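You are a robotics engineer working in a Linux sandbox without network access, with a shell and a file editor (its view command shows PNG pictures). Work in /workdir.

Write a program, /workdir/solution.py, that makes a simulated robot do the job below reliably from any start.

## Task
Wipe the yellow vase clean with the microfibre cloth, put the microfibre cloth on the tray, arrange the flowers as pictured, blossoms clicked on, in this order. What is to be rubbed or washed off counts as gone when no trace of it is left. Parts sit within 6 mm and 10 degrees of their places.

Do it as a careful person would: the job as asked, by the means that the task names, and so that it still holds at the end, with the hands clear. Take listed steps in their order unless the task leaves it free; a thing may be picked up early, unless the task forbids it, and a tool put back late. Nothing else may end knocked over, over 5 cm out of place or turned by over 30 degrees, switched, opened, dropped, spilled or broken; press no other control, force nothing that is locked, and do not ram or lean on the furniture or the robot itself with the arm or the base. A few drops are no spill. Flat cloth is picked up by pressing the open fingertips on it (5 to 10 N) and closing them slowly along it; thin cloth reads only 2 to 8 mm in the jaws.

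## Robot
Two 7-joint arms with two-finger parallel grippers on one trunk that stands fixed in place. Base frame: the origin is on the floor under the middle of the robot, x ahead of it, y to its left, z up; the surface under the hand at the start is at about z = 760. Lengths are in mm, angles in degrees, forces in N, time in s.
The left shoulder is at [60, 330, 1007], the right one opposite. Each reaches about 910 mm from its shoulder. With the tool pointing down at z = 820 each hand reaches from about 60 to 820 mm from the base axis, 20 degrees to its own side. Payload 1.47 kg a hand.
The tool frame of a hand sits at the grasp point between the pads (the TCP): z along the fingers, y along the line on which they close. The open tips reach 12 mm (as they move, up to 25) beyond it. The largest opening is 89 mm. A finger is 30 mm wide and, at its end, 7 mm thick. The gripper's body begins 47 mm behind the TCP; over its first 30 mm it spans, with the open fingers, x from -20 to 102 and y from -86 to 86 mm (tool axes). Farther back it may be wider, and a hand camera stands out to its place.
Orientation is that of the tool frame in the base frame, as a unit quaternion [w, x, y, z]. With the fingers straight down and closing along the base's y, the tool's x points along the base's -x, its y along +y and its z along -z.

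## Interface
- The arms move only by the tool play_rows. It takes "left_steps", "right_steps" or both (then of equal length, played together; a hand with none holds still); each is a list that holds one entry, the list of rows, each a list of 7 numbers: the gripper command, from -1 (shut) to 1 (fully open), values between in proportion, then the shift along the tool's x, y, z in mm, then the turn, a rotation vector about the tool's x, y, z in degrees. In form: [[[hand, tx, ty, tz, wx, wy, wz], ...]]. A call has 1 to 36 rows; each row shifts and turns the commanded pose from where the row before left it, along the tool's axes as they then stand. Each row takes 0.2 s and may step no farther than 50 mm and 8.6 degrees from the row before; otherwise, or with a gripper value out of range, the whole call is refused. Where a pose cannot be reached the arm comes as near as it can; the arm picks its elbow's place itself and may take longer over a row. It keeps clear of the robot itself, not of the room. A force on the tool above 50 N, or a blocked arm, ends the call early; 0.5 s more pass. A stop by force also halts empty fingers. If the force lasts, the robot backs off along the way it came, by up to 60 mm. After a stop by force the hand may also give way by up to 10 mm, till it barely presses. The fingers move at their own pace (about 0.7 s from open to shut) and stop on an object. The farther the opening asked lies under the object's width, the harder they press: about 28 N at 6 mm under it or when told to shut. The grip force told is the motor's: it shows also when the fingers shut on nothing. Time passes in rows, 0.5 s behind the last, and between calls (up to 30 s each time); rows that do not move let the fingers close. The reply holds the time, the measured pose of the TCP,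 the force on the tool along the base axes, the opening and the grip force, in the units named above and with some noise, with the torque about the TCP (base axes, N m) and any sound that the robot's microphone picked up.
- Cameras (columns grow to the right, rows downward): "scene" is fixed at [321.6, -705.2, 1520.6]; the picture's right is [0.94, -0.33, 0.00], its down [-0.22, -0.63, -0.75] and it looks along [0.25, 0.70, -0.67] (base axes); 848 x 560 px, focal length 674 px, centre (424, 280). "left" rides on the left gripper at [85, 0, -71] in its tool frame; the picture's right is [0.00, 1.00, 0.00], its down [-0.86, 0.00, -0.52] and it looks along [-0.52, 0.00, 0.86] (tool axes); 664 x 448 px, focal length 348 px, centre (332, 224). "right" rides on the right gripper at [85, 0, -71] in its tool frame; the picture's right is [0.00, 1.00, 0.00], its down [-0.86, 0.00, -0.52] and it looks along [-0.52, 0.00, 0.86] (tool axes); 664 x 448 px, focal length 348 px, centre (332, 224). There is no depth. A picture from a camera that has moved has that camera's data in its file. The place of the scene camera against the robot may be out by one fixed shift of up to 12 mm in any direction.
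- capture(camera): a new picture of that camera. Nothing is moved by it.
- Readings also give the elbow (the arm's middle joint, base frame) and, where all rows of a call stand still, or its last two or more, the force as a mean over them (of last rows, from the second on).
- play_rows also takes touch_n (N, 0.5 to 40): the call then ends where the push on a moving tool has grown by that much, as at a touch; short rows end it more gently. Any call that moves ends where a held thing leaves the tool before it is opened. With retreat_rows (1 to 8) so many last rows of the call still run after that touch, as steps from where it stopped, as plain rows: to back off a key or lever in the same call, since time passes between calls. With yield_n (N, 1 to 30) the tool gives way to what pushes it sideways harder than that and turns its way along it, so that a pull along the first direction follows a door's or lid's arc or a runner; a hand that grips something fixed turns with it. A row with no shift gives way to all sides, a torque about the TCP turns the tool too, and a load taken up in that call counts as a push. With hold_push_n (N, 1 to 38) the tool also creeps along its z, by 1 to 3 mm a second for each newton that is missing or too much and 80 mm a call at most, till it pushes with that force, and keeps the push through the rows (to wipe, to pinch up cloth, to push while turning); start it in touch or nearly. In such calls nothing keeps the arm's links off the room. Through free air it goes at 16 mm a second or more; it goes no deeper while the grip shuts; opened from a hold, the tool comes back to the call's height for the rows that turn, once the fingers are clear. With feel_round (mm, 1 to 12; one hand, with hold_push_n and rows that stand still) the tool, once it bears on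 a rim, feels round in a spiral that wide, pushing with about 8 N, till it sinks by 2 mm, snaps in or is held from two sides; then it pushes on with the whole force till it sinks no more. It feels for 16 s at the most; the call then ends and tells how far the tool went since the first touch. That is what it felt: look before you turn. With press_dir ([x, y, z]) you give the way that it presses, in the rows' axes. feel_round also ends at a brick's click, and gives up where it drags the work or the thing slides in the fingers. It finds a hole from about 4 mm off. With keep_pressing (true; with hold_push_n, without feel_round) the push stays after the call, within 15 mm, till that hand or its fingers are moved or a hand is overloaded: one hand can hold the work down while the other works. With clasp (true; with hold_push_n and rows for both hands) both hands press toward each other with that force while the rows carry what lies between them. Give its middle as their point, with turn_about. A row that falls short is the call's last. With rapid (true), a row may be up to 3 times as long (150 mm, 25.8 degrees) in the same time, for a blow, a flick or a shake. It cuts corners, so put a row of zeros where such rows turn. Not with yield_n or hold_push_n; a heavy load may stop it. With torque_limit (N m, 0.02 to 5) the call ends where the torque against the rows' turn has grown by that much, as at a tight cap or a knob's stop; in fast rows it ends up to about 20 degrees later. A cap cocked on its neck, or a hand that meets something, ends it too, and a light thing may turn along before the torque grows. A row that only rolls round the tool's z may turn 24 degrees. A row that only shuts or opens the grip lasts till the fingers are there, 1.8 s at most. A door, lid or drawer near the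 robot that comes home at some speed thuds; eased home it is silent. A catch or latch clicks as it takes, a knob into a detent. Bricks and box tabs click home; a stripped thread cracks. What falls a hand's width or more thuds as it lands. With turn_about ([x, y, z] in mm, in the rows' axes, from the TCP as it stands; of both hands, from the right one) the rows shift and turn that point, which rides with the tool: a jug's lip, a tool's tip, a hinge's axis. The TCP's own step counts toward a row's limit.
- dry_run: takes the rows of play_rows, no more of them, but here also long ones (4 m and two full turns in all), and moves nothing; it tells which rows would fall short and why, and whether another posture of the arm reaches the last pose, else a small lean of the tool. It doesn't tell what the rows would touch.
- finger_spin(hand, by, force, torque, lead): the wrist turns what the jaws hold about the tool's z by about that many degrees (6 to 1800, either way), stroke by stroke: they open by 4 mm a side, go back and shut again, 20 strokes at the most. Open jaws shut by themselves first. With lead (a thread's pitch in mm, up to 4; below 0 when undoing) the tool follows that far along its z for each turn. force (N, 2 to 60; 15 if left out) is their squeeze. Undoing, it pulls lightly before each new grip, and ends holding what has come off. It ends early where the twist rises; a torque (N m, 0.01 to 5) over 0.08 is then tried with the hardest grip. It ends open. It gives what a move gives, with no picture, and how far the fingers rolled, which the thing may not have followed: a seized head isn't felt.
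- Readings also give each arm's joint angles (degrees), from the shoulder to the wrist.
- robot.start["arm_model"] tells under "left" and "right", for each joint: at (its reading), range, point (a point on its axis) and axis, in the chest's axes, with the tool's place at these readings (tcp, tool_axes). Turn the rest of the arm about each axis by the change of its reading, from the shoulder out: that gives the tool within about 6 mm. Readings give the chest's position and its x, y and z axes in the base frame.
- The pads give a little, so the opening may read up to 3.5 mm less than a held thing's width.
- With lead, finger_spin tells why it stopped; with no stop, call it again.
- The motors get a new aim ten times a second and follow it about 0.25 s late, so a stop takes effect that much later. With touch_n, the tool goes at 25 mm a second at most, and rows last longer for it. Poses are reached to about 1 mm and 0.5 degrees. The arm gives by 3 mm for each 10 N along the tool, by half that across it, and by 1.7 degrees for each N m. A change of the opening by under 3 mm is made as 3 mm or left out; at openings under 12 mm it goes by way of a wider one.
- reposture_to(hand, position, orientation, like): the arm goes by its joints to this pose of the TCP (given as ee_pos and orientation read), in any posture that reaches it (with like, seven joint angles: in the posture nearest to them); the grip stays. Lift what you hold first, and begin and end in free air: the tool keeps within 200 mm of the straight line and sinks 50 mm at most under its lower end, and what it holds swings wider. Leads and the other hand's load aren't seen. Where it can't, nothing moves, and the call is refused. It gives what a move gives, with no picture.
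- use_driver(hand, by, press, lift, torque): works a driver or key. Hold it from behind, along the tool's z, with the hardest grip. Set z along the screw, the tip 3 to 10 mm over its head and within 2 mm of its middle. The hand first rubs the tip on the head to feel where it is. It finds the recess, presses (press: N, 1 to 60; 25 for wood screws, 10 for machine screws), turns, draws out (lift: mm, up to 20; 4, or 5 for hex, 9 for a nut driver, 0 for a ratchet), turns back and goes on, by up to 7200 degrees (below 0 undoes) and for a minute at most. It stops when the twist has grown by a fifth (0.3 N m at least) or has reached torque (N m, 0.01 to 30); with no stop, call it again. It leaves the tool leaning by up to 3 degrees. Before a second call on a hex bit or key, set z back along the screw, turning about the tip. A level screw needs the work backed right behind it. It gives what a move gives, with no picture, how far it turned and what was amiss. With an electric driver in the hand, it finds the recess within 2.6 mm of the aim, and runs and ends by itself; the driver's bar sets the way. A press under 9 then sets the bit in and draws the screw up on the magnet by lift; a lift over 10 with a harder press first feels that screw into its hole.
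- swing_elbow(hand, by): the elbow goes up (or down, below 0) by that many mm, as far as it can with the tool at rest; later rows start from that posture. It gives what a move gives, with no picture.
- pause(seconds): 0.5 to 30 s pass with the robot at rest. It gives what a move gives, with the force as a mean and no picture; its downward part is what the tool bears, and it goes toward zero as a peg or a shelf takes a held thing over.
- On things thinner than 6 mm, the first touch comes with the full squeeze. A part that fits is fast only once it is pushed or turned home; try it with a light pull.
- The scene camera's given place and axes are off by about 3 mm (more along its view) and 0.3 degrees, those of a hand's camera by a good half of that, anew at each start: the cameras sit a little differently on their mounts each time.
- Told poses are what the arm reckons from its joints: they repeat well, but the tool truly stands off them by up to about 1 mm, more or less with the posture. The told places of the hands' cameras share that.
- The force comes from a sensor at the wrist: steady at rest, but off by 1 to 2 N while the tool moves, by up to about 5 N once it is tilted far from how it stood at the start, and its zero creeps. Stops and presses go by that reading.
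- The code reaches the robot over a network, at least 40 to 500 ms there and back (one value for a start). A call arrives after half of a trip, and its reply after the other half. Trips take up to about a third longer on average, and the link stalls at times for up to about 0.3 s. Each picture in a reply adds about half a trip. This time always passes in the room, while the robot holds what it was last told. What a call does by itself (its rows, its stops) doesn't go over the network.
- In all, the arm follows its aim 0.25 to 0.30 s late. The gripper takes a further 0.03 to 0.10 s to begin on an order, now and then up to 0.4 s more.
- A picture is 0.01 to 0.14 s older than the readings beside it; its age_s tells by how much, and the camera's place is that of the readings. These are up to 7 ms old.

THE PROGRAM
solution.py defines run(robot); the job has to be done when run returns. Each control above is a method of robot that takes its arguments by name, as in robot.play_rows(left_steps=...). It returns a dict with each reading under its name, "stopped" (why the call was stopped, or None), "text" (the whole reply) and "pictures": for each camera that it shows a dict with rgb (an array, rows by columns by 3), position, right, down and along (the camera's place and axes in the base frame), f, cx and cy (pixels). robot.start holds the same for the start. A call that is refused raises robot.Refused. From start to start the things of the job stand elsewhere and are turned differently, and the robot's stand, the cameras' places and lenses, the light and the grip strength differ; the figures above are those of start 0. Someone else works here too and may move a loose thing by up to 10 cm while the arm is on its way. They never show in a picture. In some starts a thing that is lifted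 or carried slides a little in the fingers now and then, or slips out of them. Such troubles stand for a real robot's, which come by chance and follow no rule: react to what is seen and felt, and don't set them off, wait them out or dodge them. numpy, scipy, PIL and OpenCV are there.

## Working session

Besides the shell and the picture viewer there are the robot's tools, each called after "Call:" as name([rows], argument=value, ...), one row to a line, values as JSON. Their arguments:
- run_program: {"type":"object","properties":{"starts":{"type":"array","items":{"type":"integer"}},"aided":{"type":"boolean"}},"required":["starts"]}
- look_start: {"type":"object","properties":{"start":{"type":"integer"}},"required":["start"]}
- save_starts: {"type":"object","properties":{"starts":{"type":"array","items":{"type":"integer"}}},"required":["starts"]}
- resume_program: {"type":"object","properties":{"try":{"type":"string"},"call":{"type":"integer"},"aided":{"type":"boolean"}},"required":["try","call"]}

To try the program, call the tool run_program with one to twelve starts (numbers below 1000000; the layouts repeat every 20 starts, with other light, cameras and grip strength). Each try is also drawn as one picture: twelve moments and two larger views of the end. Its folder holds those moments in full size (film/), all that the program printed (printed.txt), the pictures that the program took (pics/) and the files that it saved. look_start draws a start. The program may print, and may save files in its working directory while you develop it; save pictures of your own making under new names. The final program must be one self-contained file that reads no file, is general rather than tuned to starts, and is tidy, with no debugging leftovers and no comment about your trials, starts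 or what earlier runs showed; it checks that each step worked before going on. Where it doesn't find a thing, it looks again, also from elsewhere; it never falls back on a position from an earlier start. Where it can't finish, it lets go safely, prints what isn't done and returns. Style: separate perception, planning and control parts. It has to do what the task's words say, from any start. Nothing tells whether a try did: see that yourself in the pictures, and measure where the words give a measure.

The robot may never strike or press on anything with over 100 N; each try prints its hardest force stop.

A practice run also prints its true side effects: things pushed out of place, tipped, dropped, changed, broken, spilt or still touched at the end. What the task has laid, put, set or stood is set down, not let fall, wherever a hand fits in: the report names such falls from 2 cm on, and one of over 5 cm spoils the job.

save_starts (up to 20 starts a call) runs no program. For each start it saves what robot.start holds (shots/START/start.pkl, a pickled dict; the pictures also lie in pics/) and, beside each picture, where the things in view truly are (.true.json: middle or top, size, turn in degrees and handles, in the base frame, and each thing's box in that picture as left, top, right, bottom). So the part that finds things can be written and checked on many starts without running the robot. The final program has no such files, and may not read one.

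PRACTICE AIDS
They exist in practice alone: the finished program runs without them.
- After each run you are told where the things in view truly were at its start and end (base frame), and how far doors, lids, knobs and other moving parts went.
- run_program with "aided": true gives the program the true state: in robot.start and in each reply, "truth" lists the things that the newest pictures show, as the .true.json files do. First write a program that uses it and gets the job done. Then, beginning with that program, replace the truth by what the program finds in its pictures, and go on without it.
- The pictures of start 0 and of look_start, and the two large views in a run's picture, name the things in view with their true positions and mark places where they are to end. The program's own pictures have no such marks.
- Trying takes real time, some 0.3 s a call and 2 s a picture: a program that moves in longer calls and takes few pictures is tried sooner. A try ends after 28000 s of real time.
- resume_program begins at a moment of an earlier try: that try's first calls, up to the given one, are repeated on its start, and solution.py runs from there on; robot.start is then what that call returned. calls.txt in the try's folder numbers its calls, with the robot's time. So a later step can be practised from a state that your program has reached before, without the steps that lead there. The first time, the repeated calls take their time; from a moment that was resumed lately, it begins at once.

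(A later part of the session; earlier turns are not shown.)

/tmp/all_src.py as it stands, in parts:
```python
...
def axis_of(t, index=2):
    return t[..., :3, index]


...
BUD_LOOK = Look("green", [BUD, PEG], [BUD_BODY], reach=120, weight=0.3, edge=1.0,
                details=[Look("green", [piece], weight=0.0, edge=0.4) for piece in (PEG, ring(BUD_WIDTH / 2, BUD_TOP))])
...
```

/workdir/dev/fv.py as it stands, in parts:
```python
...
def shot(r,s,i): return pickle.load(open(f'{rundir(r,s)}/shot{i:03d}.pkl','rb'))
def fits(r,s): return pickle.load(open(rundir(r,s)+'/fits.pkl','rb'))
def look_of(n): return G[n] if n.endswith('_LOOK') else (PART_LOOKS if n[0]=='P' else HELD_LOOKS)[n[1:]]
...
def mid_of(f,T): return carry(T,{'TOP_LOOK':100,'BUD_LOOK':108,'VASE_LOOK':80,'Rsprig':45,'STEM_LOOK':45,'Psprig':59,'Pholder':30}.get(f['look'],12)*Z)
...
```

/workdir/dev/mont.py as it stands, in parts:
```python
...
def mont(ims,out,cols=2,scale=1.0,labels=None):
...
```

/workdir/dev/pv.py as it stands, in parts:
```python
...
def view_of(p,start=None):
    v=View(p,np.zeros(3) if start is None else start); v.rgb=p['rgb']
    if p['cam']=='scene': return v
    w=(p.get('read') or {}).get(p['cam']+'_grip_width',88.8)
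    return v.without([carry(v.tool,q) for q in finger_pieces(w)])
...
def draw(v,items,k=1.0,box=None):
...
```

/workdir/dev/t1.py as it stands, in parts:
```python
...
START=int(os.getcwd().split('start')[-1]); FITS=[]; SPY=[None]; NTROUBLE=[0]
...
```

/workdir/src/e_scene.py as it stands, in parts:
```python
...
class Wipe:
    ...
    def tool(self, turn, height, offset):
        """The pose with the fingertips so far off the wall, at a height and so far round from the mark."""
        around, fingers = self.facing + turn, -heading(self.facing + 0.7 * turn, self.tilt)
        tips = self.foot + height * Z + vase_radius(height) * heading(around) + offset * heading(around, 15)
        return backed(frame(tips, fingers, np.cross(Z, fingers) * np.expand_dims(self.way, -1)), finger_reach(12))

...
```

```bash
cd /workdir; cat dev/ck.py; python dev/ck.py 021,022,023 | tail -120
```

```text
import sys,glob,re,numpy as np
for r in sys.argv[1].split(','):
  for d in sorted(glob.glob(f'/workdir/runs/{r}_start*')):
    out=[];mode=None;pos=None
    for l in open(d+'/log.txt'):
        w=l.split()
        if len(w)<3: continue
        m=re.search(r'#\d+ play . (\[[^\]]*\])',l)
        if m: pos=np.array(eval(m.group(1)))
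        if w[2].isupper() and w[2][0]!='#':
            if mode=='CLICK' and cur: out.append(cur)
            mode=w[2]; cur=''; n=0
        if mode=='CLICK' and w[2]=='touch': p0=pos; n+=1; cur='n%d %s'%(n,w[5][:4])
        if mode=='CLICK' and w[2]=='press': dd=pos-p0; cur+=' (%.1f,%.1f)%s'%(np.hypot(*dd[:2]),dd[2],'S' if 'snap' in l else '')
    print(d[14:],' | '.join(out))
021_start134 n1 7.92 (1.6,-1.8)S | n2 9.14 (1.0,-2.1) (0.9,-3.0)S | n1 8.46 (3.5,-1.9)S | n11 14.6
021_start136 n1 9.36 (1.7,-2.3)S | n1 7.17 (0.8,-1.9)S | n2 9.12 (3.6,-1.7)S | n1 9.35 (1.6,-2.9)S | n2 9.23 (1.3,-2.5)S
021_start138 n2 8.58 (0.4,-2.2)S | n1 6.9 (1.1,-2.7)S | n1 7.23 (3.7,-1.3)S | n1 8.62 (0.7,-2.7) (1.5,-4.1)S | n1 8.43 (3.0,-1.2)S
021_start161 n1 8.4 (1.1,-2.3)S | n1 7.01 (1.0,-2.7)S | n1 7.51 (2.8,-1.6)S | n1 6.54 (1.8,-2.2)S
021_start162 n5 8.83 (1.7,-2.3)S | n1 8.49 (0.7,-2.2) (0.6,-3.3)S | n1 8.43 (2.9,-2.0)S | n1 7.18 (1.0,-2.2)S | n1 7.7 (3.2,-1.7)S
021_start163 
021_start169 n1 8.29 (0.2,-2.2)S | n1 8.65 (1.3,-2.4)S | n1 7.93 (3.4,-1.7)S | n1 7.86 (0.9,-3.1)S | n1 9.02 (3.5,-1.2)S
021_start172 n1 7.85 (1.1,-2.1)S | n1 7.16 (1.0,-1.6)S | n1 8.63 (1.1,-2.4)S | n1 8.6 (0.2,-2.3) (0.3,-3.1)S | n1 6.75 (1.1,-1.9) (1.8,-2.6)S
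022_start1001 n1 7.71 (1.6,-2.1)S | n1 7.58 (0.8,-3.3)S | n1 7.62 (2.7,-2.8) (4.7,-3.1)S | n1 6.63 (1.4,-3.1)S | n1 9.15 (3.3,-1.8)S
022_start1003 
022_start1004 n3 9.3 (1.2,-2.5)S | n5 9.41 (0.7,-3.1)S | n1 7.26 (3.6,-1.4)S | n1 7.85 (1.3,-3.3) (1.3,-4.3)S | n1 7.99 (2.7,-1.2)S
022_start1006 n1 8.34 (0.8,-2.2)S | n1 8.23 (1.2,-3.1)S | n2 6.96 (3.9,-1.7)S | n2 6.76 (1.6,-2.7)S
022_start1007 
022_start1009 
022_start1011 n1 8.3 (0.8,-1.5)S | n1 6.62 (0.6,-2.5)S | n3 6.68 (2.6,-2.9)S | n1 8.56 (1.3,-3.1) (2.3,-3.7)S | n1 7.1 (3.1,-1.6)S
022_start1014 n1 8.31 (1.0,-1.4) (1.9,-2.2)S | n1 8.71 (2.0,-2.5)S | n1 8.3 (2.6,-2.8)S | n2 6.82 (0.4,-1.4) (0.6,-2.3)S | n1 7.62 (3.1,-2.5)S
023_start1000 n2 8.03 (0.6,-2.0)S | n6 4.44 (1.2,-2.0) (1.3,-2.7) | n1 7.84 (0.6,-2.3)S | n1 6.63 (0.2,-2.4)S | n2 7.07 (1.2,-2.7)S | n1 7.65 (1.3,-2.1)S
023_start1002 n1 8.81 (1.6,-1.9)S | n8 7.61 (0.3,-2.2)S | n1 7.83 (2.8,-1.6)S | n2 8.2 (0.4,-2.3)S | n2 9.23 (5.0,-2.2)S
023_start1010 n1 7.98 (1.8,-2.2)S | n2 6.92 (0.6,-2.4)S | n1 7.74 (0.5,-2.1) (1.1,-2.3) | n1 7.31 (1.6,-2.0)S | n1 8.83 (1.4,-2.6)S
023_start1013 
023_start1015 n1 7.83 (1.0,-1.8)S | n2 10.1 (1.7,-2.8)S | n1 8.18 (3.4,-1.5)S | n8 5.51 (1.2,-1.1) (2.0,-2.8) | n1 8.14 (0.6,-2.5) (0.7,-2.7)
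023_start1017 n1 8.24 (0.7,-2.1)S | n9 5.8 (1.6,-1.6) (2.5,-2.4) | n2 9.9 (0.8,-3.6)S | n1 9.13 (0.6,-2.7)S | n1 9.16 (1.4,-2.9)S | n2 9.61 (1.5,-3.1)S
023_start1019 n1 7.99 (1.2,-1.7)S | n1 7.79 (0.3,-1.8)S | n1 8.4 (3.7,-1.5)S | n2 9.23 (0.2,-2.5)S | n1 8.62 (2.1,-2.4)S
023_start1023 n1 7.6 (1.7,-1.9)S | n1 10.1 (1.1,-2.8)S | n2 10.1 (3.9,-2.1)S | n1 8.16 (0.8,-2.1)S | n1 8.92 (2.9,-1.3)S
023_start1027 n2 8.98 (0.6,-2.2)S | n2 9.05 (0.4,-2.6)S | n10 8.19 (3.1,-1.1)S | n2 9.38 (1.5,-2.2)S | n1 8.56 (4.7,-0.9)S
023_start1029 n1 8.27 (1.5,-2.1)S | n1 9.99 (0.7,-2.4)S | n1 9.28 (2.9,-1.9)S | n1 7.6 (0.4,-2.7)S | n1 8.76 (3.0,-1.2)S
```

```bash
cd /workdir; cat dev/t1.py | head -120; for s in 1000 1002 1015 1017 1027; do echo == $s; grep -n -E "CLICK" runs/023_start$s/log.txt | cut -c1-150; done
```

```text
import os,sys,traceback
START=int(os.getcwd().split('start')[-1]); FITS=[]; SPY=[None]; NTROUBLE=[0]
np.set_printoptions(suppress=True,precision=1)
_vi,_vw=View.__init__,View.within
def _init(s,p,pieces): _vi(s,p,pieces); s.shot=NSHOT[0]-1; s.base=pose()
def _within(s,place): v=_vw(s,place); v.base=place; return v
_vs=View.shared_with
def _shared(s,views): v=_vs(s,views); v.extra=[w.shot for w in views]; return v
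View.__init__,View.within,View.shared_with=_init,_within,_shared
def lookname(look):
    if look is STEM_LOOK: return 'STEM_LOOK'
    if look.colour in('pink','white') and look.reach==120: return 'P'+look.colour
    for n,d in (('P',PART_LOOKS),('H',HELD_LOOKS)):
        for k,v in d.items():
            if v is look: return n+k
    return next((k for k,v in globals().items() if v is look and k.endswith('_LOOK')),'?')
def vs_truth(kind,place):
    n={'white':'white b','vase':'yellow'}.get(kind,kind); T=things(SPY[0],n)
    c=carry(place,PART_MIDDLES.get(kind,72)*Z)
    if not T: return 'no truth'
    t=min(T,key=lambda t:norm(c-t['centre'])); return 'err %s tilt %.0f/%s'%(c-t['centre'],angle_between(axis_of(place),Z),t.get('tilt'))
def record(who,views,look,place,out,a,k):
    n=lookname(look); kind={'TOP_LOOK':'sprig','BUD_LOOK':'sprig','STEM_LOOK':'sprig','VASE_LOOK':'vase'}.get(n,n[1:])
    FITS.append(dict(who=who,look=n,shots=[(v.shot,v.base) for v in views],extra=getattr(views[0],'extra',[]),before=place,after=out[0],score=out[1],args=a,kw=k)); pickle.dump(FITS,open('fits.pkl','wb'))
    top={'sprig':111,'holder':50}.get(kind,22)
    log('  fit%d'%(len(FITS)-1),who,n,'%d@%d'%(len(views)+len(FITS[-1]['extra']),views[-1].shot),'%.2f'%out[1],'d',origin(out[0])-origin(place),carry(out[0],top*Z)-carry(place,top*Z),vs_truth(kind,views[-1].base@out[0]))
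_fit,_track=fit,track
def fit(views,look,place,*a,**k):
    out=_fit(views,look,place,*a,**k); who=sys._getframe(1).f_code.co_name
    if who=='refit_part': who=sys._getframe(2).f_code.co_name
    if who in('near','seat','hold_vase','follow') and views: record(who,views,look,place,out,a,k)
    return out
def track(views,look,place,*a,**k):
    out=_track(views,look,place,*a,**k); record(sys._getframe(1).f_code.co_name,views,look,place,out,a,k); return out
def spy_on(cls,name,before=None,after=None):
    f=cls.__dict__[name]; static=isinstance(f,staticmethod); f=f.__func__ if static else f
    def g(*a,**k):
        if before: log(name.upper(),*before(*a,**k))
        r=f(*a,**k)
        if after: log(' ',name,'->',*after(r,*a,**k))
        return r
    setattr(cls,name,staticmethod(g) if static else g)
def show(p): return '%s %.2f %s %s'%(p.kind,p.score,p.middle().round(),vs_truth(p.kind,p.place))
def show_plan(p): return (p.side[0],p.grip.name+str(p.grip.opening) if p.grip else '','c%.1f'%p.cost,origin(p.tool).round().astype(int).tolist(),'t%.0f'%angle_between(axis_of(p.tool),-Z),'a%.0f'%angle_between(axis_of(p.tool),-axis_of(p.part.place)) if p.part else '') if p else ('none',)
spy_on(Cell,'survey',lambda s:(),lambda r,s:['%s %.2f'%(p.kind[:2],p.score) for p in s.scene.loose])
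def _rel(r,s,views,part):
    FITS.append(dict(who='relocate',look='P'+part.kind,shots=[(v.shot,v.base) for v in views],before=part.place,after=part.place,score=part.score)); pickle.dump(FITS,open('fits.pkl','wb'))
    return 'fit%d'%(len(FITS)-1),show(part)
spy_on(Cell,'relocate',None,_rel)
spy_on(Planner,'pick',None,lambda r,*a:show_plan(r))
spy_on(Florist,'pick',lambda s,*a:a); spy_on(Florist,'hand_over',lambda s,g,a,b:show_plan(a)); spy_on(Florist,'seek',lambda s,t:(t,)); spy_on(Planner,'flank',None,lambda r,*a,**k:show_plan(r)); spy_on(Florist,'set_down',lambda s,a:(a.side,))
for n in('seat','plant','click'): spy_on(Florist,n,lambda s,arm,plan,tube:(tube,)+show_plan(plan))
spy_on(Arm,'seize',None,lambda r,s,p,g:(s.side,g.name,s.opening))
spy_on(Arm,'touch',None,lambda r,s,goal,force,**k:(r,norm(origin(goal)-origin(s.tool)),s.heard))
spy_on(Arm,'press',None,lambda r,s,force,*a,**k:(force,origin(s.tool),s.heard))
spy_on(Florist,'nudge',lambda s,t:(t,)); spy_on(Job,'check',lambda s:())
for n in('inspect','find_trace'): spy_on(Wiper,n,lambda s:(),lambda r,s:(r,))
spy_on(Wiper,'turn_vase',lambda s,t:(t,),lambda r,s,t:(s.turned,))
for n in('rub','pinch_cloth','lay_cloth','check_cloth'): spy_on(Wiper,n,lambda s,*a:())
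class Enough(BaseException): pass
def print(*a):
    log('PRINT',*a)
    if str(a[0]).startswith('Trouble'):
        NTROUBLE[0]+=1
        if NTROUBLE[0]>=MAX_TROUBLE: raise Enough
_run=run
def run(robot):
    SPY[0]=robot=Spy(robot)
    try:
        if NO_WIPE(START):
            def skip(s): s.cloth_away=s.clean=True
            Wiper.advance=Wiper.check_cloth=skip
        if NO_FLOWERS(START): Scene.steps_left_=Scene.steps_left; Florist.advance=lambda *a:(_ for _ in ()).throw(Enough())
        _run(robot)
    except Enough: log('ENOUGH')
    except Exception: log(traceback.format_exc())
    log('END')
== 1000
622: 905.5  2521 CLICK 0 r  c0.5 [544, 85, 1054] t9 
683: 984.7  2679 CLICK 1 l  c0.3 [592, 137, 1022] t31 
844:1188.0  3035 CLICK 1 l  c0.3 [598, 142, 1021] t33 
899:1257.4  3164 CLICK 2 r  c0.4 [494, 134, 1025] t13 
965:1337.0  3339 CLICK 4 r  c0.2 [582, 38, 1025] t8 
1108:1534.0  3838 CLICK 3 l  c0.2 [493, 40, 1022] t13 
== 1002
625: 687.8  2110 CLICK 0 l  c0.2 [434, 204, 1052] t12 
679: 728.2  2212 CLICK 4 l  c0.2 [483, 261, 1021] t22 
768: 794.1  2374 CLICK 1 l  c0.3 [384, 260, 1021] t17 
822: 839.8  2478 CLICK 3 l  c0.1 [484, 164, 1021] t22 
937: 955.4  2713 CLICK 2 r  c0.2 [385, 163, 1021] t14 
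== 1015
827: 869.5  2492 CLICK 0 l  c0.1 [380, -34, 1057] t9 
879: 912.7  2586 CLICK 1 l  c0.2 [438, 11, 1023] t30 
938: 962.3  2698 CLICK 2 l  c0.3 [337, 15, 1025] t18 
992:1008.6  2793 CLICK 4 r  c0.2 [432, -83, 1023] t28 
1161:1165.8  3096 CLICK 4 l  c0.5 [437, -85, 1023] t17 
1175:1175.5  3125 CLICK 4 l  c0.2 [435, -70, 1025] t28 
== 1017
665: 728.6  2115 CLICK 0 r  c0.3 [379, 63, 1051] t22 
737: 794.0  2255 CLICK 2 l  c0.1 [433, 104, 1022] t17 
908: 954.3  2595 CLICK 2 r  c0.7 [429, 110, 1022] t15 
966:1007.7  2712 CLICK 3 r  c0.4 [331, 109, 1019] t34 
1036:1072.5  2840 CLICK 1 l  c0.3 [437, 8, 1019] t26 
1120:1154.8  3002 CLICK 4 l  c0.2 [338, 7, 1023] t15 
1138:1166.8  3026 CLICK 4 l  c0.1 [330, 10, 1021] t17 
1168:1187.6  3072 CLICK 4 l  c0.0 [330, 9, 1022] t17 
1230:1241.4  3201 CLICK 4 l  c0.2 [329, 6, 1020] t19 
== 1027
557: 710.9  2160 CLICK 0 r  c0.3 [433, 112, 1054] t11 
617: 774.3  2293 CLICK 1 l  c0.2 [476, 167, 1021] t24 
675: 831.9  2421 CLICK 2 l  c0.3 [376, 158, 1021] t13 
773: 920.5  2619 CLICK 4 l  c0.2 [483, 68, 1021] t23 
832: 984.6  2753 CLICK 3 r  c0.1 [379, 62, 1021] t26 
```

```bash
cd /workdir; p(){ echo "== $1"; sed -n "$2,$3p" runs/023_start$1/log.txt | grep -v "#" | cut -c1-170; }; p 1000 683 760; p 1002 679 745; p 1015 992 1075; p 1017 737 830; p 1027 675 760
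```

```text
== 1000
 984.7  2679 CLICK 1 l  c0.3 [592, 137, 1022] t31 
 998.0  2711   fit45 find_held Hpink 5@150 0.54 d [-1.3, -1.6, -1.8] [-2.3, -1.7, -1.6] err [-2.9 -0.9 -2. ] tilt 20/20
1010.9  2742   fit46 find_held Hpink 5@155 0.64 d [-3.8, -0.7, -2.3] [-4.5, -1.2, -2.2] err [-2.3 -2.3 -1.2] tilt 20/20
1010.9  2742   fit47 find_planted BUD_LOOK 5@155 0.67 d [-0.6, -0.5, 2.5] [7.8, 6.5, -2.1] err [-3.4 -0.3  0.9] tilt 26/23
1017.9  2755   touch -> True 11.76 
1024.0  2769   touch -> True 12.04 
1029.2  2780   touch -> True 11.74 
1034.5  2792   touch -> True 11.91 
1039.8  2804   touch -> True 11.83 
1045.9  2817   touch -> True 4.44 
1047.5  2821   press -> 15 [596.5, 147.1, 1011.7] 
1049.1  2825   press -> 18 [596.1, 147.6, 1011.0] 
1060.8  2845   fit48 find_crowned Ppink 4@165 0.00 d [0.0, 0.0, -0.0] [0.0, 0.0, -0.0] err [ 18.7 -48.5 231. ] tilt 20/69
1060.8  2846   fit49 near Pholder 4@165 0.17 d [2.3, 0.1, -0.2] [2.3, 0.1, -0.2] err [-1.8  0.3 -0.3] tilt 0/0
1060.8  2847   fit50 near Pholder 4@165 0.29 d [-5.1, 2.2, -0.5] [-5.1, 2.2, -0.5] err [-2.   0.4 -0.6] tilt 0/0
1060.8  2847 SEEK 1
1060.8  2847   flank -> l  c5.9 [598, 160, 1088] t8 
1060.8  2848   flank -> r  c6.3 [517, 81, 1112] t35 
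== 1002
 728.2  2212 CLICK 4 l  c0.2 [483, 261, 1021] t22 
 735.1  2234   fit45 find_held Hpink 5@151 0.77 d [1.6, 1.0, 0.6] [1.0, 2.0, 0.7] err [ 1.5 -0.2 -0.3] tilt 21/21
 735.1  2234   fit46 find_planted BUD_LOOK 5@151 0.75 d [-0.2, -0.8, 0.3] [1.4, 5.3, -1.9] err [ 0.2 -1.1 -2.1] tilt 23/23
 739.2  2245   touch -> True 14.75 
 742.5  2252   touch -> True 14.4 
 745.8  2260   touch -> True 14.56 
 748.9  2269   touch -> True 14.52 
 752.2  2278   touch -> True 14.58 
 755.3  2287   touch -> True 14.59 
 758.4  2296   touch -> True 14.55 
 762.4  2307   touch -> True 7.61 
 763.6  2311   press -> 15 [484.2, 262.3, 1019.3] snap
 772.0  2332   fit47 find_crowned Ppink 4@163 0.59 d [0.4, 2.9, -1.9] [0.6, 3.6, -2.2] err [ 0.2  0.5 -1.1] tilt 22/23
 772.0  2332 PICK pink 1
== 1015
1008.6  2793 CLICK 4 r  c0.2 [432, -83, 1023] t28 
1015.0  2813   fit60 find_held Hpink 5@226 0.57 d [-3.5, 0.5, -1.1] [-2.5, 2.2, -1.2] err [-1.4 -0.1  1.6] tilt 27/25
1015.0  2814   fit61 find_planted BUD_LOOK 5@226 0.60 d [-0.9, 0.6, 1.4] [7.0, -5.7, -2.8] err [-1.1 -1.9  0.2] tilt 26/23
1019.5  2824   touch -> True 13.49 
1023.8  2834   touch -> True 12.77 
1027.5  2842   touch -> True 12.8 
1030.8  2850   touch -> True 13.06 
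1034.3  2859   touch -> True 12.91 
1037.7  2867   touch -> True 13.03 
1041.2  2875   touch -> True 12.71 
1045.4  2890   touch -> True 5.51 
1046.6  2894   press -> 15 [441.9, -87.1, 1016.6] 
1047.8  2897   press -> 18 [441.7, -85.7, 1014.9] 
1057.2  2918   fit62 find_crowned Ppink 4@238 0.04 d [-0.8, 5.2, 1.6] [-1.0, 6.4, 2.0] err [ -2.1 -84.2   5. ] tilt 17/23
1057.2  2919   fit63 near Pholder 4@238 0.18 d [-2.4, 1.7, 0.2] [-2.4, 1.7, 0.2] err [-0.3 -3.9  1.3] tilt 0/0
1057.2  2920   fit64 near Pholder 4@238 0.19 d [1.1, 2.0, -0.1] [1.1, 2.0, -0.1] err [-4.8 -2.2  1. ] tilt 0/0
1057.2  2920 SEEK 4
1057.2  2920   flank -> l  c5.9 [391, -99, 1085] t29 
1057.2  2920   flank -> r  c5.6 [440, -85, 1092] t15 
1066.4  2938   fit65 find_crowned Ppink 4@242 0.01 d [-3.5, 0.8, 0.9] [-4.3, 0.9, 1.1] err [ -5.2 -89.2   4.2] tilt 18/23
1066.4  2939   fit66 near Pholder 4@242 0.31 d [-0.9, 1.9, 0.0] [-0.9, 1.9, 0.0] err [ 1.2 -3.7  1.1] tilt 0/0
== 1017
 794.0  2255 CLICK 2 l  c0.1 [433, 104, 1022] t17 
 800.2  2276   fit45 find_held Hpink 5@161 0.73 d [-1.0, 2.1, 0.8] [-1.0, 1.7, 0.8] err [-2.2  0.1  1. ] tilt 23/21
 800.2  2276   fit46 find_planted BUD_LOOK 5@161 0.78 d [-0.1, -0.5, 1.4] [2.5, 5.4, -1.1] err [-1.1 -1.4 -1.3] tilt 23/23
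 805.0  2287   touch -> True 14.66 
 808.6  2296   touch -> True 14.28 
 812.2  2305   touch -> True 14.27 
 815.8  2314   touch -> True 14.19 
 819.3  2322   touch -> True 14.54 
 822.9  2331   touch -> True 14.39 
 826.5  2340   touch -> True 14.51 
 830.1  2350   touch -> True 13.86 
 834.6  2362   touch -> True 5.8 
 835.9  2366   press -> 15 [439.1, 107.2, 1018.3] 
 837.2  2371   press -> 18 [440.0, 107.5, 1017.5] 
 846.6  2394   fit47 find_crowned Ppink 4@174 0.00 d [0.2, -0.7, 0.0] [0.2, -0.8, 0.1] err [ 65.6 157.4 229.8] tilt 20/0
 846.6  2394   fit48 near Pholder 4@174 0.40 d [-5.5, -0.1, 0.4] [-5.5, -0.1, 0.4] err [-1.8  0.8 -1.9] tilt 0/0
 846.6  2397   fit49 near Pholder 4@174 0.40 d [-0.1, 0.0, 0.4] [-0.1, 0.0, 0.4] err [-1.6  1.2 -1.9] tilt 0/0
 846.6  2398   fit50 find_crowned Ppink 4@174 0.00 d [0.2, -0.7, 0.0] [0.2, -0.8, 0.1] err [ 65.6 157.4 229.8] tilt 20/0
 846.6  2398 SEEK 2
 846.6  2398   flank -> l  c5.6 [436, 108, 1091] t13 
 846.6  2398   flank -> r  c5.9 [387, 119, 1083] t29 
 857.4  2419   fit51 find_crowned Ppink 4@178 0.01 d [-2.6, -1.8, 1.1] [-3.1, -2.2, 1.4] err [ 62.5 156.1 231. ] tilt 18/0
 857.4  2420   fit52 near Pholder 4@178 0.36 d [-6.3, -1.0, 0.4] [-6.3, -1.0, 0.4] err [-2.6 -0.2 -1.9] tilt 0/0
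 857.4  2421   fit53 near Pholder 4@178 0.37 d [-0.0, 1.3, 0.4] [-0.0, 1.3, 0.4] err [-2.4  0.6 -1.9] tilt 0/0
 857.4  2421   fit54 find_crowned Ppink 4@178 0.01 d [-2.6, -1.8, 1.1] [-3.1, -2.2, 1.4] err [ 62.5 156.1 231. ] tilt 18/0
 857.4  2421   flank -> l  c5.9 [387, 119, 1083] t29 
 857.4  2422   flank -> r  c5.9 [387, 119, 1083] t29 
== 1027
 831.9  2421 CLICK 2 l  c0.3 [376, 158, 1021] t13 
 839.4  2442   fit44 find_held Hpink 5@154 0.74 d [2.2, -0.6, -0.3] [1.8, -0.4, -0.2] err [-1.2 -1.5 -0. ] tilt 24/23
 839.4  2443   fit45 find_planted BUD_LOOK 5@154 0.74 d [0.5, -0.6, -0.1] [-2.3, 3.3, -1.9] err [-1.7 -0.8 -2.9] tilt 23/23
 844.7  2453   touch -> True 14.96 
 848.9  2463   touch -> True 14.48 
 853.2  2473   touch -> True 14.69 
 857.5  2483   touch -> True 14.73 
 861.6  2492   touch -> True 14.65 
 865.6  2502   touch -> True 14.58 
 869.9  2511   touch -> True 14.81 
 874.4  2522   touch -> True 12.52 
 878.6  2534   touch -> True 14.85 
 883.6  2546   touch -> True 8.19 
 885.0  2551   press -> 15 [381.2, 154.9, 1023.0] snap
 895.2  2574   fit46 find_crowned Ppink 4@168 0.69 d [-1.2, 1.9, -2.7] [-1.5, 2.5, -2.9] err [-2.8 -1.  -1.5] tilt 22/23
 895.2  2574 PICK pink 4
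 895.2  2575   pick -> l petals50 c0.5 [341, -48, 808] t1 a0
```

```bash
cd /workdir; cat dev/fv.py; sed -n '/^def find_held/,/^class Ground/p' src/c_see.py | head -130
```

```text
"""fv.py RUN START fitids [half] [zoom] : overlay fits"""
from pv import *
def rundir(r,s): return f'/workdir/runs/{r}_start{s}'
def shot(r,s,i): return pickle.load(open(f'{rundir(r,s)}/shot{i:03d}.pkl','rb'))
def fits(r,s): return pickle.load(open(rundir(r,s)+'/fits.pkl','rb'))
def look_of(n): return G[n] if n.endswith('_LOOK') else (PART_LOOKS if n[0]=='P' else HELD_LOOKS)[n[1:]]
def views_for(r,s,f):
    V=[view_of(shot(r,s,i)).within(b) for i,b in f['shots']]
    if f.get('extra'):
        v=V[0].shared_with([view_of(shot(r,s,i)) for i in f['extra']]); v.sample('green',pose()[None],np.zeros((1,3)))
        v.rgb=np.repeat((v.maps['green']*255).astype(np.uint8)[...,None],3,2)//2+v.rgb//2; return [v]
    return V
def mid_of(f,T): return carry(T,{'TOP_LOOK':100,'BUD_LOOK':108,'VASE_LOOK':80,'Rsprig':45,'STEM_LOOK':45,'Psprig':59,'Pholder':30}.get(f['look'],12)*Z)
if __name__=='__main__':
    r,s=sys.argv[1:3]; F=fits(r,s); h=int(sys.argv[4]) if len(sys.argv)>4 else 80; k=float(sys.argv[5]) if len(sys.argv)>5 else 3; ims=[]
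    for spec in sys.argv[3].split(','):
        f=F[int(spec.rstrip('lr'))]; V=views_for(r,s,f)
        for v in (V[-1:] if 'l' in spec else V):
            ims.append(draw(v,[] if 'r' in spec else [(look_of(f['look']),f['after'])],k,(mid_of(f,f['after']),h)))
    mont(ims,'/workdir/v/m.png',max(1,int(1500//(2*h*k))),1.0)
def find_held(views, part, grip):
    """The part as it sits in the fingers, from views of that hand."""
    views = [view.within(view.tool) for view in views]
    if part.kind == "sprig":  # its end stands free only if the green behind it is taken away
        views = [views[-1].shared_with(views[:-1])]
    return Part(part.kind, *track(views, HELD_LOOKS[part.kind], part.place, grip.slack, grip.heights[0], Y))


def has_slid(before, after, part, limit=40):
    """Whether the held part shows at another place than in an earlier view of its hand, up to limit pixels off."""
    before = before.within(before.tool)
    own = before.without(part_pieces([part])).hidden > before.hidden
    if part.kind == "sprig":
        own &= before.map("green") > 0.5
    inner = np.s_[limit:-limit, limit:-limit]
    if own[inner].sum() < 50:
        return False
    scores = np.nan_to_num(cv2.matchTemplate(after.map("light"), before.map("light")[inner], cv2.TM_CCOEFF_NORMED,
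                                             mask=own[inner].astype(np.uint8)), posinf=0.0)
    pixels = norm(np.subtract(np.unravel_index(scores.argmax(), scores.shape), limit))
    return scores.max() > scores[limit, limit] + 0.2 and pixels * before.project(part.middle())[1] > 1.5 * before.focal


def find_standing(views, place, ground):
    """A sprig that stands on the ground about so; from above, its leaves hide all but its bud."""
    sight = carry(place, BUD_TOP * Z) - views[-1].position
    start = shifted(place, sight * (ground.height(origin(place)) - origin(place)[2]) / sight[2])
    return Part("sprig", *track(views, BUD_LOOK, start, (3, 3, 0, 1.5, 1.5, 0), BUD_TOP))


def find_planted(views, look, seat, least):
    """The pose of a sprig that stands in its seat, where it may lean; or None if it agrees less than asked."""
    place, score = track(views, look, seat, (0, 0, 1.5, 2.2, 2.2, 0), SPRIG_SINKS / 2)
    in_seat = angle_between(axis_of(place), axis_of(seat)) < 7.5 and norm(origin(place) - origin(seat)) < 6
    return place if score > least and in_seat else None


def find_crowned(views, colour, seat):
    """The pose of a sprig in its seat, by the blossom on it and turned as that is; or None."""
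    look, crown = replace(BLOSSOM_LOOKS[colour], reach=120), pose(BUD_TOP * Z)
    place, score = track(views, look, seat @ crown, (0, 0, 1.5, 2.5, 2.5, 16), SPRIG_SINKS / 2 - BUD_TOP)
    return place @ inverse(crown) if score > CLEAR and angle_between(axis_of(place), axis_of(seat)) < 10 else None


def find_shown(views, sprig, grip, closing):
    """A sprig that a hand holds from its side, by its top; it may have swung about the line of closing."""
    found = None
    for swing in (1, 4):
        spread = np.add(grip.slack, (1, 1, 1, 1, 0, 0)) * (1, 1, 1, 1, swing, 0)
        part = Part("sprig", *track(views, TOP_LOOK, sprig.place, spread, grip.heights[0], closing))
        found = part if found is None or part.score > found.score + 0.03 else found
    return found


@dataclass
class Mark:
    """A mark on the vase's wall: its middle and its half sizes, as azimuth and height."""
    azimuth: float
    height: float
    sweep: float
    rise: float


def covered(seen, mark):
    """Whether the azimuths that are seen take in the whole mark."""
    wanted = mark.azimuth + np.linspace(-1, 1, 5)[:, None] * (mark.sweep + 10)
    return bool((np.abs(wrap(seen - wanted)).min(1, initial=180) < 2).all())


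def find_mark(views, vase, least, within=None):
    """The largest mark of at least so many mm2 on the vase, or None; and the azimuths that are seen well."""
    azimuths, heights = grid(np.arange(0, 360, 1.5), np.arange(24, 126, 1.5))
    points = origin(vase) + vase_radius(heights)[:, None] * heading(azimuths) + np.outer(heights, Z)
    slope = np.degrees(np.arctan((vase_radius(heights - 6) - vase_radius(heights + 6)) / 12))
    stain, best = np.zeros(len(points)), np.full(len(points), 0.3)
    for view in views:
        sight = view.position - points
        at_rim = points - origin(vase) + sight * ((VASE_HEIGHTS[-1] - heights) / sight[:, 2])[:, None]
        facing = dot(unit(sight), heading(azimuths, slope)) * (norm(at_rim[:, :2]) > VASE_RADII[-1] + 5)
        values = view.sample("stain", pose()[None], points)[0]
        better = (facing > best) & np.isfinite(values)
        stain[better], best[better] = values[better], facing[better]
    seen = (best > 0.3)[(heights > 55) & (heights < 100)].reshape(240, -1).mean(1) > 0.7
    if within:
        stain *= np.abs(wrap(azimuths - within.azimuth)) < within.sweep + 15
    marked = (stain > 0.5).reshape(240, -1)
    centre = 1.5 * ndimage.uniform_filter1d(marked.sum(1, float), 25, mode="wrap").argmax()
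    offsets = wrap(azimuths - centre)
    chosen = marked.ravel() & (np.abs(offsets) < 35)
    if 1.8 * chosen.sum() < least:
        return None, 1.5 * np.flatnonzero(seen)
    (left, right), (low, high) = (np.percentile(values[chosen], (2, 98)) for values in (offsets, heights))
    mark = Mark(centre + (left + right) / 2, (low + high) / 2, (right - left) / 2, (high - low) / 2)
    return mark, 1.5 * np.flatnonzero(seen)
```

```bash
cd /workdir; sed -n '1,/^def find_held/p' src/c_see.py | sed -n 1,400p
```

```text
# =============================================================================
# Perception: pictures, colours and the fitting of shapes
# =============================================================================
def ramp(values, low, high):
    return np.clip((values - low) / (high - low), 0, 1)


def above_neighbours(values, size):
    """The values less the median of so many pixels around."""
    values = values - np.median(values[::8, ::8])
    steps = np.clip(128 + 70 * values, 0, 255).astype(np.uint8)
    return values - (cv2.medianBlur(steps, size) - 127.5) / 70


def colour_map(name, logs):
    """How much each pixel looks like the named colour; a step of 1 is a clear edge.

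    Lamps and daylight change the warmth of a surface, but hardly its tint.
    """
    red, blue, light = logs[..., 0] - logs[..., 1], logs[..., 2] - logs[..., 1], logs.mean(2)
    tint, warmth = 0.85 * red + 0.5 * blue, 0.5 * red - 0.85 * blue
    green = ramp(tint, -0.14, -0.5)
    plain = ramp(np.abs(tint + 0.05), 0.3, 0.15) * ramp(light, 3.7, 4.2)

    def above_usual(values):
        usual = np.median(values[::4, ::4][plain[::4, ::4] > 0.5 * plain.max()])
        return plain * np.maximum(values - usual + 0.7, 0)

    makers = {
        "green": lambda: green,
        "holder": lambda: green * ramp(warmth, 0.3, 0.15),
        "cloth": lambda: green * ramp(red, -0.45, -0.6) * ramp(warmth, 0.12, 0.02),
        "pink": lambda: ramp(np.minimum(tint, red + 0.7 * blue), 0.06, 0.28),
        "blue": lambda: ramp(blue, 0.2, 0.5),
        "stain": lambda: ramp(above_neighbours(tint + 0.5 * blue, 25), 0.02, 0.2),
        "odd": lambda: ramp(np.abs(above_neighbours(light, 61)), 0.08, 0.3) * ramp(np.abs(tint + 0.05), 0.25, 0.15),
        "gold": lambda: ramp(warmth, 0.25, 0.7) * ramp(red, 0.0, 0.15),
        "light": lambda: 1.5 * light,
        "top": lambda: ramp(light - np.percentile(light[::4, ::4], 65), -0.75, -0.35),
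        "brown": lambda: 5 * np.minimum(red, 0.4),
        "any": lambda: np.dstack([3.5 * light, 5 * tint, 4 * warmth]),
        "white": lambda: above_usual(2 * light - 5 * warmth + 12 * tint),
        "yellow": lambda: above_usual(1.5 * light + 2 * warmth - 12 * tint),
        "wood": lambda: above_usual(7 * np.minimum(warmth, 0.4) + 6 * tint + 0.5 * light),
        "pale": lambda: above_usual(1.5 * light - 5 * warmth),
    }
    return makers[name]().astype(np.float32)


class View:
    """A picture from a hand, whose camera truly stands so far off its told place."""

    def __init__(self, picture, offset):
        self.position, self.focal = np.add(picture["position"], offset), float(picture["f"])
        self.axes = unit([picture["right"], picture["down"], picture["along"]])
        self.tool = pose(self.position, self.axes.T) @ inverse(CAMERA_IN_TOOL)
        lens = np.array([[self.focal, 0, picture["cx"] - 0.5], [0, self.focal, picture["cy"] - 0.5], [0, 0, 1]])
        self.matrix = lens @ np.hstack([self.axes, -self.axes @ self.position[:, None]])
        self.layers = [np.log(cv2.GaussianBlur(picture["rgb"].astype(np.float32), (0, 0), 0.7) + 8)]
        self.hidden, self.maps, self.masked = np.zeros(picture["rgb"].shape[:2], np.uint8), {}, {}

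    def without(self, pieces):
        """The same view, in which what the convex pieces cover counts as unseen."""
        view = copy.copy(self)
        view.hidden, view.masked = self.hidden.copy(), {}
        for pixels, depths in map(self.project, pieces):
            if (depths > 20).sum() > 2:
                cv2.fillConvexPoly(view.hidden, cv2.convexHull(pixels[depths > 20].round().astype(np.int32)), 1)
        return view

    def within(self, place):
        """The same view for things that are given in the frame of that place."""
        view = copy.copy(self)
        view.position, view.axes = carry(inverse(place), self.position), self.axes @ place[:3, :3]
        view.matrix = self.matrix @ place
        return view

    def shared_with(self, views):
        """A view of those colours that other views from this hand show too, which are those of its load."""
        view = copy.copy(self)
        view.layers, view.maps, view.masked = [layer for other in (self, *views) for layer in other.layers], {}, {}
        return view

    def project(self, points):
        """Pixels and depths of points."""
        scaled = points @ self.matrix[:, :3].T + self.matrix[:, 3]
        return scaled[..., :2] / np.maximum(scaled[..., 2:], 1), scaled[..., 2]

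    def frames(self, points, margin=0.0):
        """Whether the points lie in the picture, or within so many mm of it."""
        pixels, depths = self.project(points)
        half = np.array(self.hidden.shape[::-1]) / 2
        excess = (np.abs(pixels - half) - half).max(-1)
        return (depths > 20) & (excess * depths < margin * self.focal)

    def map(self, colour):
        if colour not in self.maps:
            self.maps[colour] = np.min([colour_map(colour, layer) for layer in self.layers], axis=0)
        return self.maps[colour]

    def sample(self, colour, places, points):
        """The colour map at the points of a thing at each of the places; NaN where unseen."""
        if colour not in self.masked:
            self.masked[colour] = self.map(colour).copy()
            self.masked[colour][self.hidden > 0] = np.nan
        matrices = (self.matrix @ places).astype(np.float32)
        across, down, depth = (matrices[:, i, :3] @ points.T.astype(np.float32) + matrices[:, i, 3:]
                               for i in range(3))
        scale = 1 / np.maximum(depth, 1)
        return cv2.remap(self.masked[colour], across * scale, down * scale, cv2.INTER_LINEAR, borderValue=[np.nan] * 4)

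    def outline(self, place, pieces, covers, width):
        """Points just inside and outside the joint outline of convex pieces, in the thing's frame."""
        hulls, rims = [], []
        for piece in [*pieces, *covers]:
            pixels = self.project(carry(place, piece))[0]
            order = cv2.convexHull(pixels.astype(np.float32), returnPoints=False)[:, 0]
            order = np.append(order, order[0])
            sides = np.diff(pixels[order], axis=0)
            normals = unit(sides[:, ::-1] * (1, -1))
            hulls.append((normals, dot(normals, pixels[order[:-1]])))
            run = np.append(0, np.cumsum(norm(sides)))
            stops = np.arange(0.5, int(np.clip(run[-1] / 3, 6, 70))) * run[-1] / int(np.clip(run[-1] / 3, 6, 70))
            points = np.stack([np.interp(stops, run, c) for c in piece[order].T], 1)
            rims.append((points, normals[np.searchsorted(run, stops) - 1]))
        inner, outer = [], []
        for own, (points, normals) in enumerate(rims[:len(pieces)]):
            pixels, depths = self.project(carry(place, points))
            free = np.ones(len(points), bool)
            for other, (facing, offsets) in enumerate(hulls):
                if other != own:
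                    free &= ((pixels + width * normals) @ facing.T - offsets).max(1) > 0.5 * width
            steps = (normals * (width * depths / self.focal)[:, None]) @ self.axes[:2] @ place[:3, :3]
            inner.append((points - steps)[free])
            outer.append((points + steps)[free])
        return np.vstack([*inner, pieces[0][:1]]), np.vstack([*outer, pieces[0][:1]])


@dataclass
class Cue:
    """Points of a thing that show more of a colour than their partners, or than a half.

    With the colour "any", every difference from the partners counts.
    """
    colour: str
    inner: np.ndarray
    outer: np.ndarray = None
    weight: float = 1.0


@dataclass
class Look:
    """How a thing shows in pictures: by the outline of its convex pieces and by further cues."""
    colour: str
    pieces: list
    cues: list = field(default_factory=list)
    covers: list = field(default_factory=list)
    reach: float = 60.0
    weight: float = 1.0   # how much the colour counts along the outline
    edge: float = 0.0     # how much a step of any kind counts there
    details: tuple = ()   # looks of portions that count on their own

    def cues_in(self, view, place, width):
        inner, outer = view.outline(place, self.pieces, self.covers, width)
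        cues = [Cue(self.colour, inner, outer, self.weight), Cue("any", inner, outer, self.edge), *self.cues]
        return ([cue for cue in cues if cue.weight and len(cue.inner) > 1]
                + [cue for detail in self.details for cue in detail.cues_in(view, place, width)])


def agreement(views, cues, places, reach=60.0):
    """How well each of the places agrees with the views, up to about 0.7; cues has a list for each view."""
    total, weight = np.zeros(len(places)), np.full(len(places), 1e-6)
    for view, listed in zip(views, cues):
        shown = np.flatnonzero(view.frames(origin(places), reach))
        for cue in listed:
            weight += 0.2 * cue.weight / len(views)
            for part in (shown[i:i + 20000] for i in range(0, len(shown), 20000)):
                steps = view.sample(cue.colour, places[part], cue.inner)
                if cue.outer is None:
                    steps = 2 * steps - 1
                else:
                    steps = steps - view.sample(cue.colour, places[part], cue.outer)
                if cue.colour == "any":
                    steps = norm(steps) - 0.25
                known = np.isfinite(steps)
                total[part] += cue.weight * np.tanh(1.2 * np.where(known, steps, 0)).mean(1)
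                weight[part] += cue.weight * (0.1 + 0.9 * known.mean(1))
    return total / weight


def nudged(place, changes, pivot, across):
    """The place after rows of a shift and a rotation vector.

    They count along its own axes (or with y toward across), about the point at pivot on its z axis.
    """
    sideways = axis_of(place, 0) if across is None else np.cross(across, axis_of(place))
    hinge = frame(carry(place, pivot * Z), axis_of(place), sideways)
    moves = pose(changes[..., :3], Rotation.from_rotvec(changes[..., 3:], degrees=True).as_matrix())
    return hinge @ moves @ inverse(hinge) @ place


def match(views, look, place):
    """How well the views agree with a thing at that place."""
    return float(agreement(views, [look.cues_in(view, place, 1.5) for view in views], place[None], np.inf)[0])


def fit(views, look, place, spread, pivot=0.0, across=None, stiffness=0.01,
        widths=(4, 3, 2.5, 2, 1.5, 1.5, 1, 1, 1, 1), start=None):
    """The pose near the given one that agrees best with the views, and that agreement.

    spread tells how far the pose may be off, as a row for nudged; start, in shares of it, narrows
    the search. Widths are the cues' sizes in pixels, round by round.
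    """
    views = [view for view in views if view.frames(carry(place, pivot * Z), look.reach)]
    if not views:
        return place, 0.0
    random, spread = np.random.default_rng(0), np.array(spread, float)
    mean, scatter = (np.zeros(6), np.eye(6)) if start is None else (start, 0.12 * np.eye(6))
    for width in widths:
        cues = [look.cues_in(view, nudged(place, mean * spread, pivot, across), width) for view in views]
        trials = random.multivariate_normal(mean, scatter, 150) * (spread > 0)
        scores = agreement(views, cues, nudged(place, trials * spread, pivot, across), np.inf)
        best = trials[np.argsort(stiffness * dot(trials, trials) - scores)[:15]]
        scatter = 0.3 * scatter + 0.7 * (best - mean).T @ (best - mean) / len(best)
        mean = best.mean(0)
    place = nudged(place, mean * spread, pivot, across)
    return place, match(views, look, place)


def leading(places, scores, count, apart, points=np.zeros((1, 3))):
    """Indices of the best places whose given points keep apart."""
    order, chosen = np.argsort(-scores)[:4000], []
    spots = carry(places[order], points)
    while len(order) and len(chosen) < count:
        chosen.append(order[0])
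        distances = norm(spots - spots[0]).mean(1)
        order, spots = order[distances > apart], spots[distances > apart]
    return chosen


def search(views, cues, places, count, apart, reach=60.0, **options):
    """The best of many places, by cues that are alike in all views."""
    scores = agreement(views, [cues] * len(views), places, reach)
    return places[leading(places, scores, count, apart, **options)]


# =============================================================================
# Perception: how the things look
# =============================================================================
def rod(radius, low, high):
    return np.vstack([ring(radius, low), ring(radius, high)])


def along(*heights):
    return np.multiply.outer(np.array(heights, float), Z)


def slab(size, low, high):
    return np.stack(grid((-size[0] / 2, size[0] / 2), (-size[1] / 2, size[1] / 2), (low, high)), 1)


def border(corners, width, count=8):
    """Points within and beyond the sides of a flat, upright-cornered outline."""
    share = np.linspace(0.1, 0.9, count)[:, None]
    inner, outer = [], []
    for a, b in zip(corners, np.roll(corners, 1, 0)):
        out = width * unit((a + b) / 2 - corners.mean(0))
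        inner.append(a + share * (b - a) - out)
        outer.append(a + share * (b - a) + out)
    return np.vstack(inner), np.vstack(outer)


def top_corners(size):
    return np.array([(-1, -1, 2), (-1, 1, 2), (1, 1, 2), (1, -1, 2)]) * size / 2


def hole_cue(mouths, radius, weight, depth=0.0):
    """Dark holes in lighter rings."""
    return Cue("light", carry(mouths, ring(radius, 0.0, 8)).reshape(-1, 3),
               carry(mouths, ring(0.3 * radius, -depth, 8)).reshape(-1, 3), weight)


def blossom_look(colour, edge):
    centre = Cue("gold", ring(1.2, 17.7, 8), ring(5.5, 17.7, 8), 0.35)
    return Look(colour, [TUBE, *carry(turn(Z, np.arange(5) * 72.0), PETAL)], [centre], reach=15, edge=edge)


TUBE = rod(6, 0, 17)
STEM = rod(2.25, 0, 52)
BUD = np.vstack([ring(2.5, 93), rod(BUD_WIDTH / 2, 99, BUD_TOP)])
PEG = rod(2.8, BUD_TOP, SPRIG_LENGTH)
LEAVES = np.vstack([ring(2.5, 44), ring(14, 62), ring(18, 80), ring(17, 97)])
SPRIG_BODY = Cue("green", np.vstack([along(5, 15, 25, 35, 45, 55, 65, 75, 85, 102, 108, 114),
                                    ring(5, 64, 4), ring(6, 74, 4)]), weight=0.6)
SPRIG_LOOK = Look("green", [STEM, BUD, PEG], [SPRIG_BODY], [LEAVES])
BLOSSOM_LOOKS = {"pink": blossom_look("pink", 0.0), "white": blossom_look("white", 0.6)}
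HOLDER_LOOK = Look("green", [rod(38, 21, 25), rod(28, 0, 21), *carry(HOLDER_MOUTHS, rod(6.2, -25, 0))],
                   [hole_cue(HOLDER_MOUTHS, 4.8, 1.0, 1.5),
                    Cue("light", ring(28.5, 25, 24), ring(24.5, 25, 24), 0.3)], reach=20)
VASE_THROAT = Cue("light", ring(32, 137), ring(12, 120), 0.5)  # dark within the light rim
VASE_LOOK = Look("yellow", [np.vstack([ring(r, h, 32) for r, h in zip(VASE_RADII[i:j], VASE_HEIGHTS[i:j])])
                            for i, j in ((0, 7), (6, 9), (8, 11))], [VASE_THROAT], reach=20)
STAND_LOOK = Look("wood", [slab(STAND_SIZE, 0, STAND_SIZE[2])], [hole_cue(pose(STAND_SOCKETS), 7, 0.6)], reach=100)
TRAY_LOOK = Look("pale", [slab(TRAY_SIZE, 0, TRAY_SIZE[2])] + [
    slab(size, 0, TRAY_RIM) + (x, y, 0) for size, x, y in (
        ((4, TRAY_SIZE[1]), -179.5, 0), ((4, TRAY_SIZE[1]), 179.5, 0), ((TRAY_SIZE[0], 4), 0, 133))], reach=150)
LEAFLET_LOOK = Look("pale", [LEAFLET_FACE], reach=200)
BOTTLE_LOOK = Look("blue", [rod(BOTTLE_RADIUS - 3, 8, 130)], reach=40)
PART_LOOKS = {"holder": HOLDER_LOOK, "sprig": SPRIG_LOOK, **BLOSSOM_LOOKS}
# A sprig from its side, where its top stands free; from its top, where the bud stands before the leaves;
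# and from behind, where the stem's end stands free.
TOP_LOOK = Look("green", [BUD, PEG], [Cue("green", along(*range(58, 98, 4)), weight=0.3),
                                      Cue("green", along(*range(101, 117, 2)), along(*range(123, 139, 2)), 0.4)],
                [LEAVES], reach=120, edge=0.3, details=[Look("green", [PEG], covers=[BUD], weight=0.5)])
BUD_BODY = Cue("green", np.vstack([along(65, 75, 85, 102, 108, 114), ring(4, 105, 6)]), weight=0.3)
BUD_LOOK = Look("green", [BUD, PEG], [BUD_BODY], reach=120, weight=0.3, edge=1.0,
                details=[Look("green", [piece], weight=0.0, edge=0.4) for piece in (PEG, ring(BUD_WIDTH / 2, BUD_TOP))])
STEM_LOOK = Look("green", [STEM, BUD, PEG], [Cue("green", along(*range(2, 30, 3)), along(*range(-9, -37, -3)), 0.6)],
                 [LEAVES], details=[Look("green", [rod(2.25, 0, 2)], covers=[rod(2.4, 4, 52)], weight=0.6)])
HELD_LOOKS = {"holder": HOLDER_LOOK, "sprig": STEM_LOOK,
              **{colour: replace(look, weight=0.5, edge=1.0) for colour, look in BLOSSOM_LOOKS.items()}}


# =============================================================================
# Perception: finding the things
# =============================================================================
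FAINT, CLEAR, SURE = 0.18, 0.3, 0.45  # agreements: worth a closer look, confirmed, and beyond doubt
FARTHEST = 860.0                      # the hands reach no farther ahead
SURE_OF_BUD = 0.54                    # leaves have many edges, so a bud has to agree better


def spots(step, around=None, radius=150.0):
    """Points at the table's height, all over the reach of the arms or around a point."""
    if around is None:
        return np.stack(grid(np.arange(120, 1050, step), np.arange(-700, 560, step), [TABLE_Z]), 1)
    span = np.arange(-radius, radius + 1, step)
    return np.stack(grid(span + around[0], span + around[1], [TABLE_Z]), 1)


def turned(points, turns):
    """Every one of the turns at every one of the points."""
    return (pose(points)[:, None] @ turns).reshape(-1, 4, 4)


def coloured(views, colour, points, least):
    """Those of the points that show the colour in most views."""
    return points[agreement(views, [[Cue(colour, np.zeros((1, 3)))]] * len(views), pose(points), 0.0) > least]


def strongest(fits):
    """The one of the poses with their agreements that agrees best."""
    return max(fits, key=lambda found: found[1], default=(None, 0.0))


def best_fit(views, look, places, spread, **options):
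    """The best fit from several starts, and its agreement."""
    return strongest(fit(views, look, place, spread, **options) for place in places)


def find_flat(views, look, corners, yaws):
    """A board, tray or sheet with the given corners."""
    cue = Cue(look.colour, *border(corners, 18))
    starts = search(views, [cue], turned(spots(22), turn(Z, yaws)), 8, 60, look.reach, points=corners)
    return best_fit(views, look, starts, (14, 14, 0, 0, 0, 6), widths=(12, 10, 8, 6, 5, 4, 3, 2, 2, 1.5),
                    stiffness=0.002)


def find_stand(views):
    place, _ = find_flat(views, STAND_LOOK, top_corners(STAND_SIZE), np.arange(0, 90, 10))
    return best_fit(views, STAND_LOOK, place @ turn(Z, np.arange(4) * 90.0), (6, 6, 0, 0, 0, 2))


def find_tray(views):
    place, _ = find_flat(views, TRAY_LOOK, top_corners(TRAY_SIZE), np.arange(0, 180, 10))
    return best_fit(views, TRAY_LOOK, place @ turn(Z, (0, 180)), (5, 5, 0, 0, 0, 1.5))


def find_leaflet(views):
    return find_flat(views, LEAFLET_LOOK, LEAFLET_FACE, np.arange(-45, 46, 5))


def find_bottle(views):
    starts = search(views, [Cue("blue", rod(20, 20, 110))], pose(spots(15)), 1, 50)
    return best_fit(views, BOTTLE_LOOK, starts, (12, 12, 0, 0, 0, 0), widths=(8, 6, 4, 3, 2, 2))


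def find_cloth(views):
    """The middle of the cloth on the table, or None; the holder has a like colour but is smaller."""
    points = spots(5)
    shown = agreement(views, [[Cue("cloth", 20 * Z[None])]] * len(views), pose(points), 20.0) > 0
    patches = ndimage.label(ndimage.binary_opening(shown.reshape(len(np.unique(points[:, 0])), -1), iterations=4))[0]
    sizes = np.bincount(patches.ravel(), minlength=2)[1:]
    return points[patches.ravel() == 1 + sizes.argmax()].mean(0) if 25 * sizes.max() > CLOTH_RADIUS ** 2 else None


def find_vase(views, around=None):
    points = spots(8, around)
    cues = [Cue("yellow", ring(28, 55, 12), ring(85, 10, 12)), replace(VASE_THROAT, weight=1.5)]
    starts = search(views, cues, pose(points[points[:, 0] < FARTHEST]), 8, 30, 20.0)
    place, _ = best_fit(views, VASE_LOOK, starts, (10, 10, 0, 0, 0, 0), widths=(10, 8, 6, 4, 3, 2), stiffness=0.002)
```

```bash
cd /workdir; cat > dev/pr.py <<'EOF'
"""pr.py RUN START heldfit budfit shot0 shot1 : probe pictures with the estimated outlines"""
from fv import *
r,s=sys.argv[1:3]; F=fits(r,s); fh,fb=F[int(sys.argv[3])],F[int(sys.argv[4])]; ims=[]
for i in eval(sys.argv[5]):
    v=view_of(shot(r,s,i))
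    c=(mid_of(fb,fb['after'])+axis_of(fb['after'])*12,42)
    ims.append(draw(v,[(BUD_LOOK,fb['after']),(look_of(fh['look']),v.tool@fh['after'])],4.4,c))
    ims.append(draw(v,[],4.4,c))
mont(ims,'/workdir/v/m.png',4,1.0)
EOF
cd dev; python pr.py 023 1017 45 46 "(161,162,163,169,170,171)"
```

```text
(no output)
```

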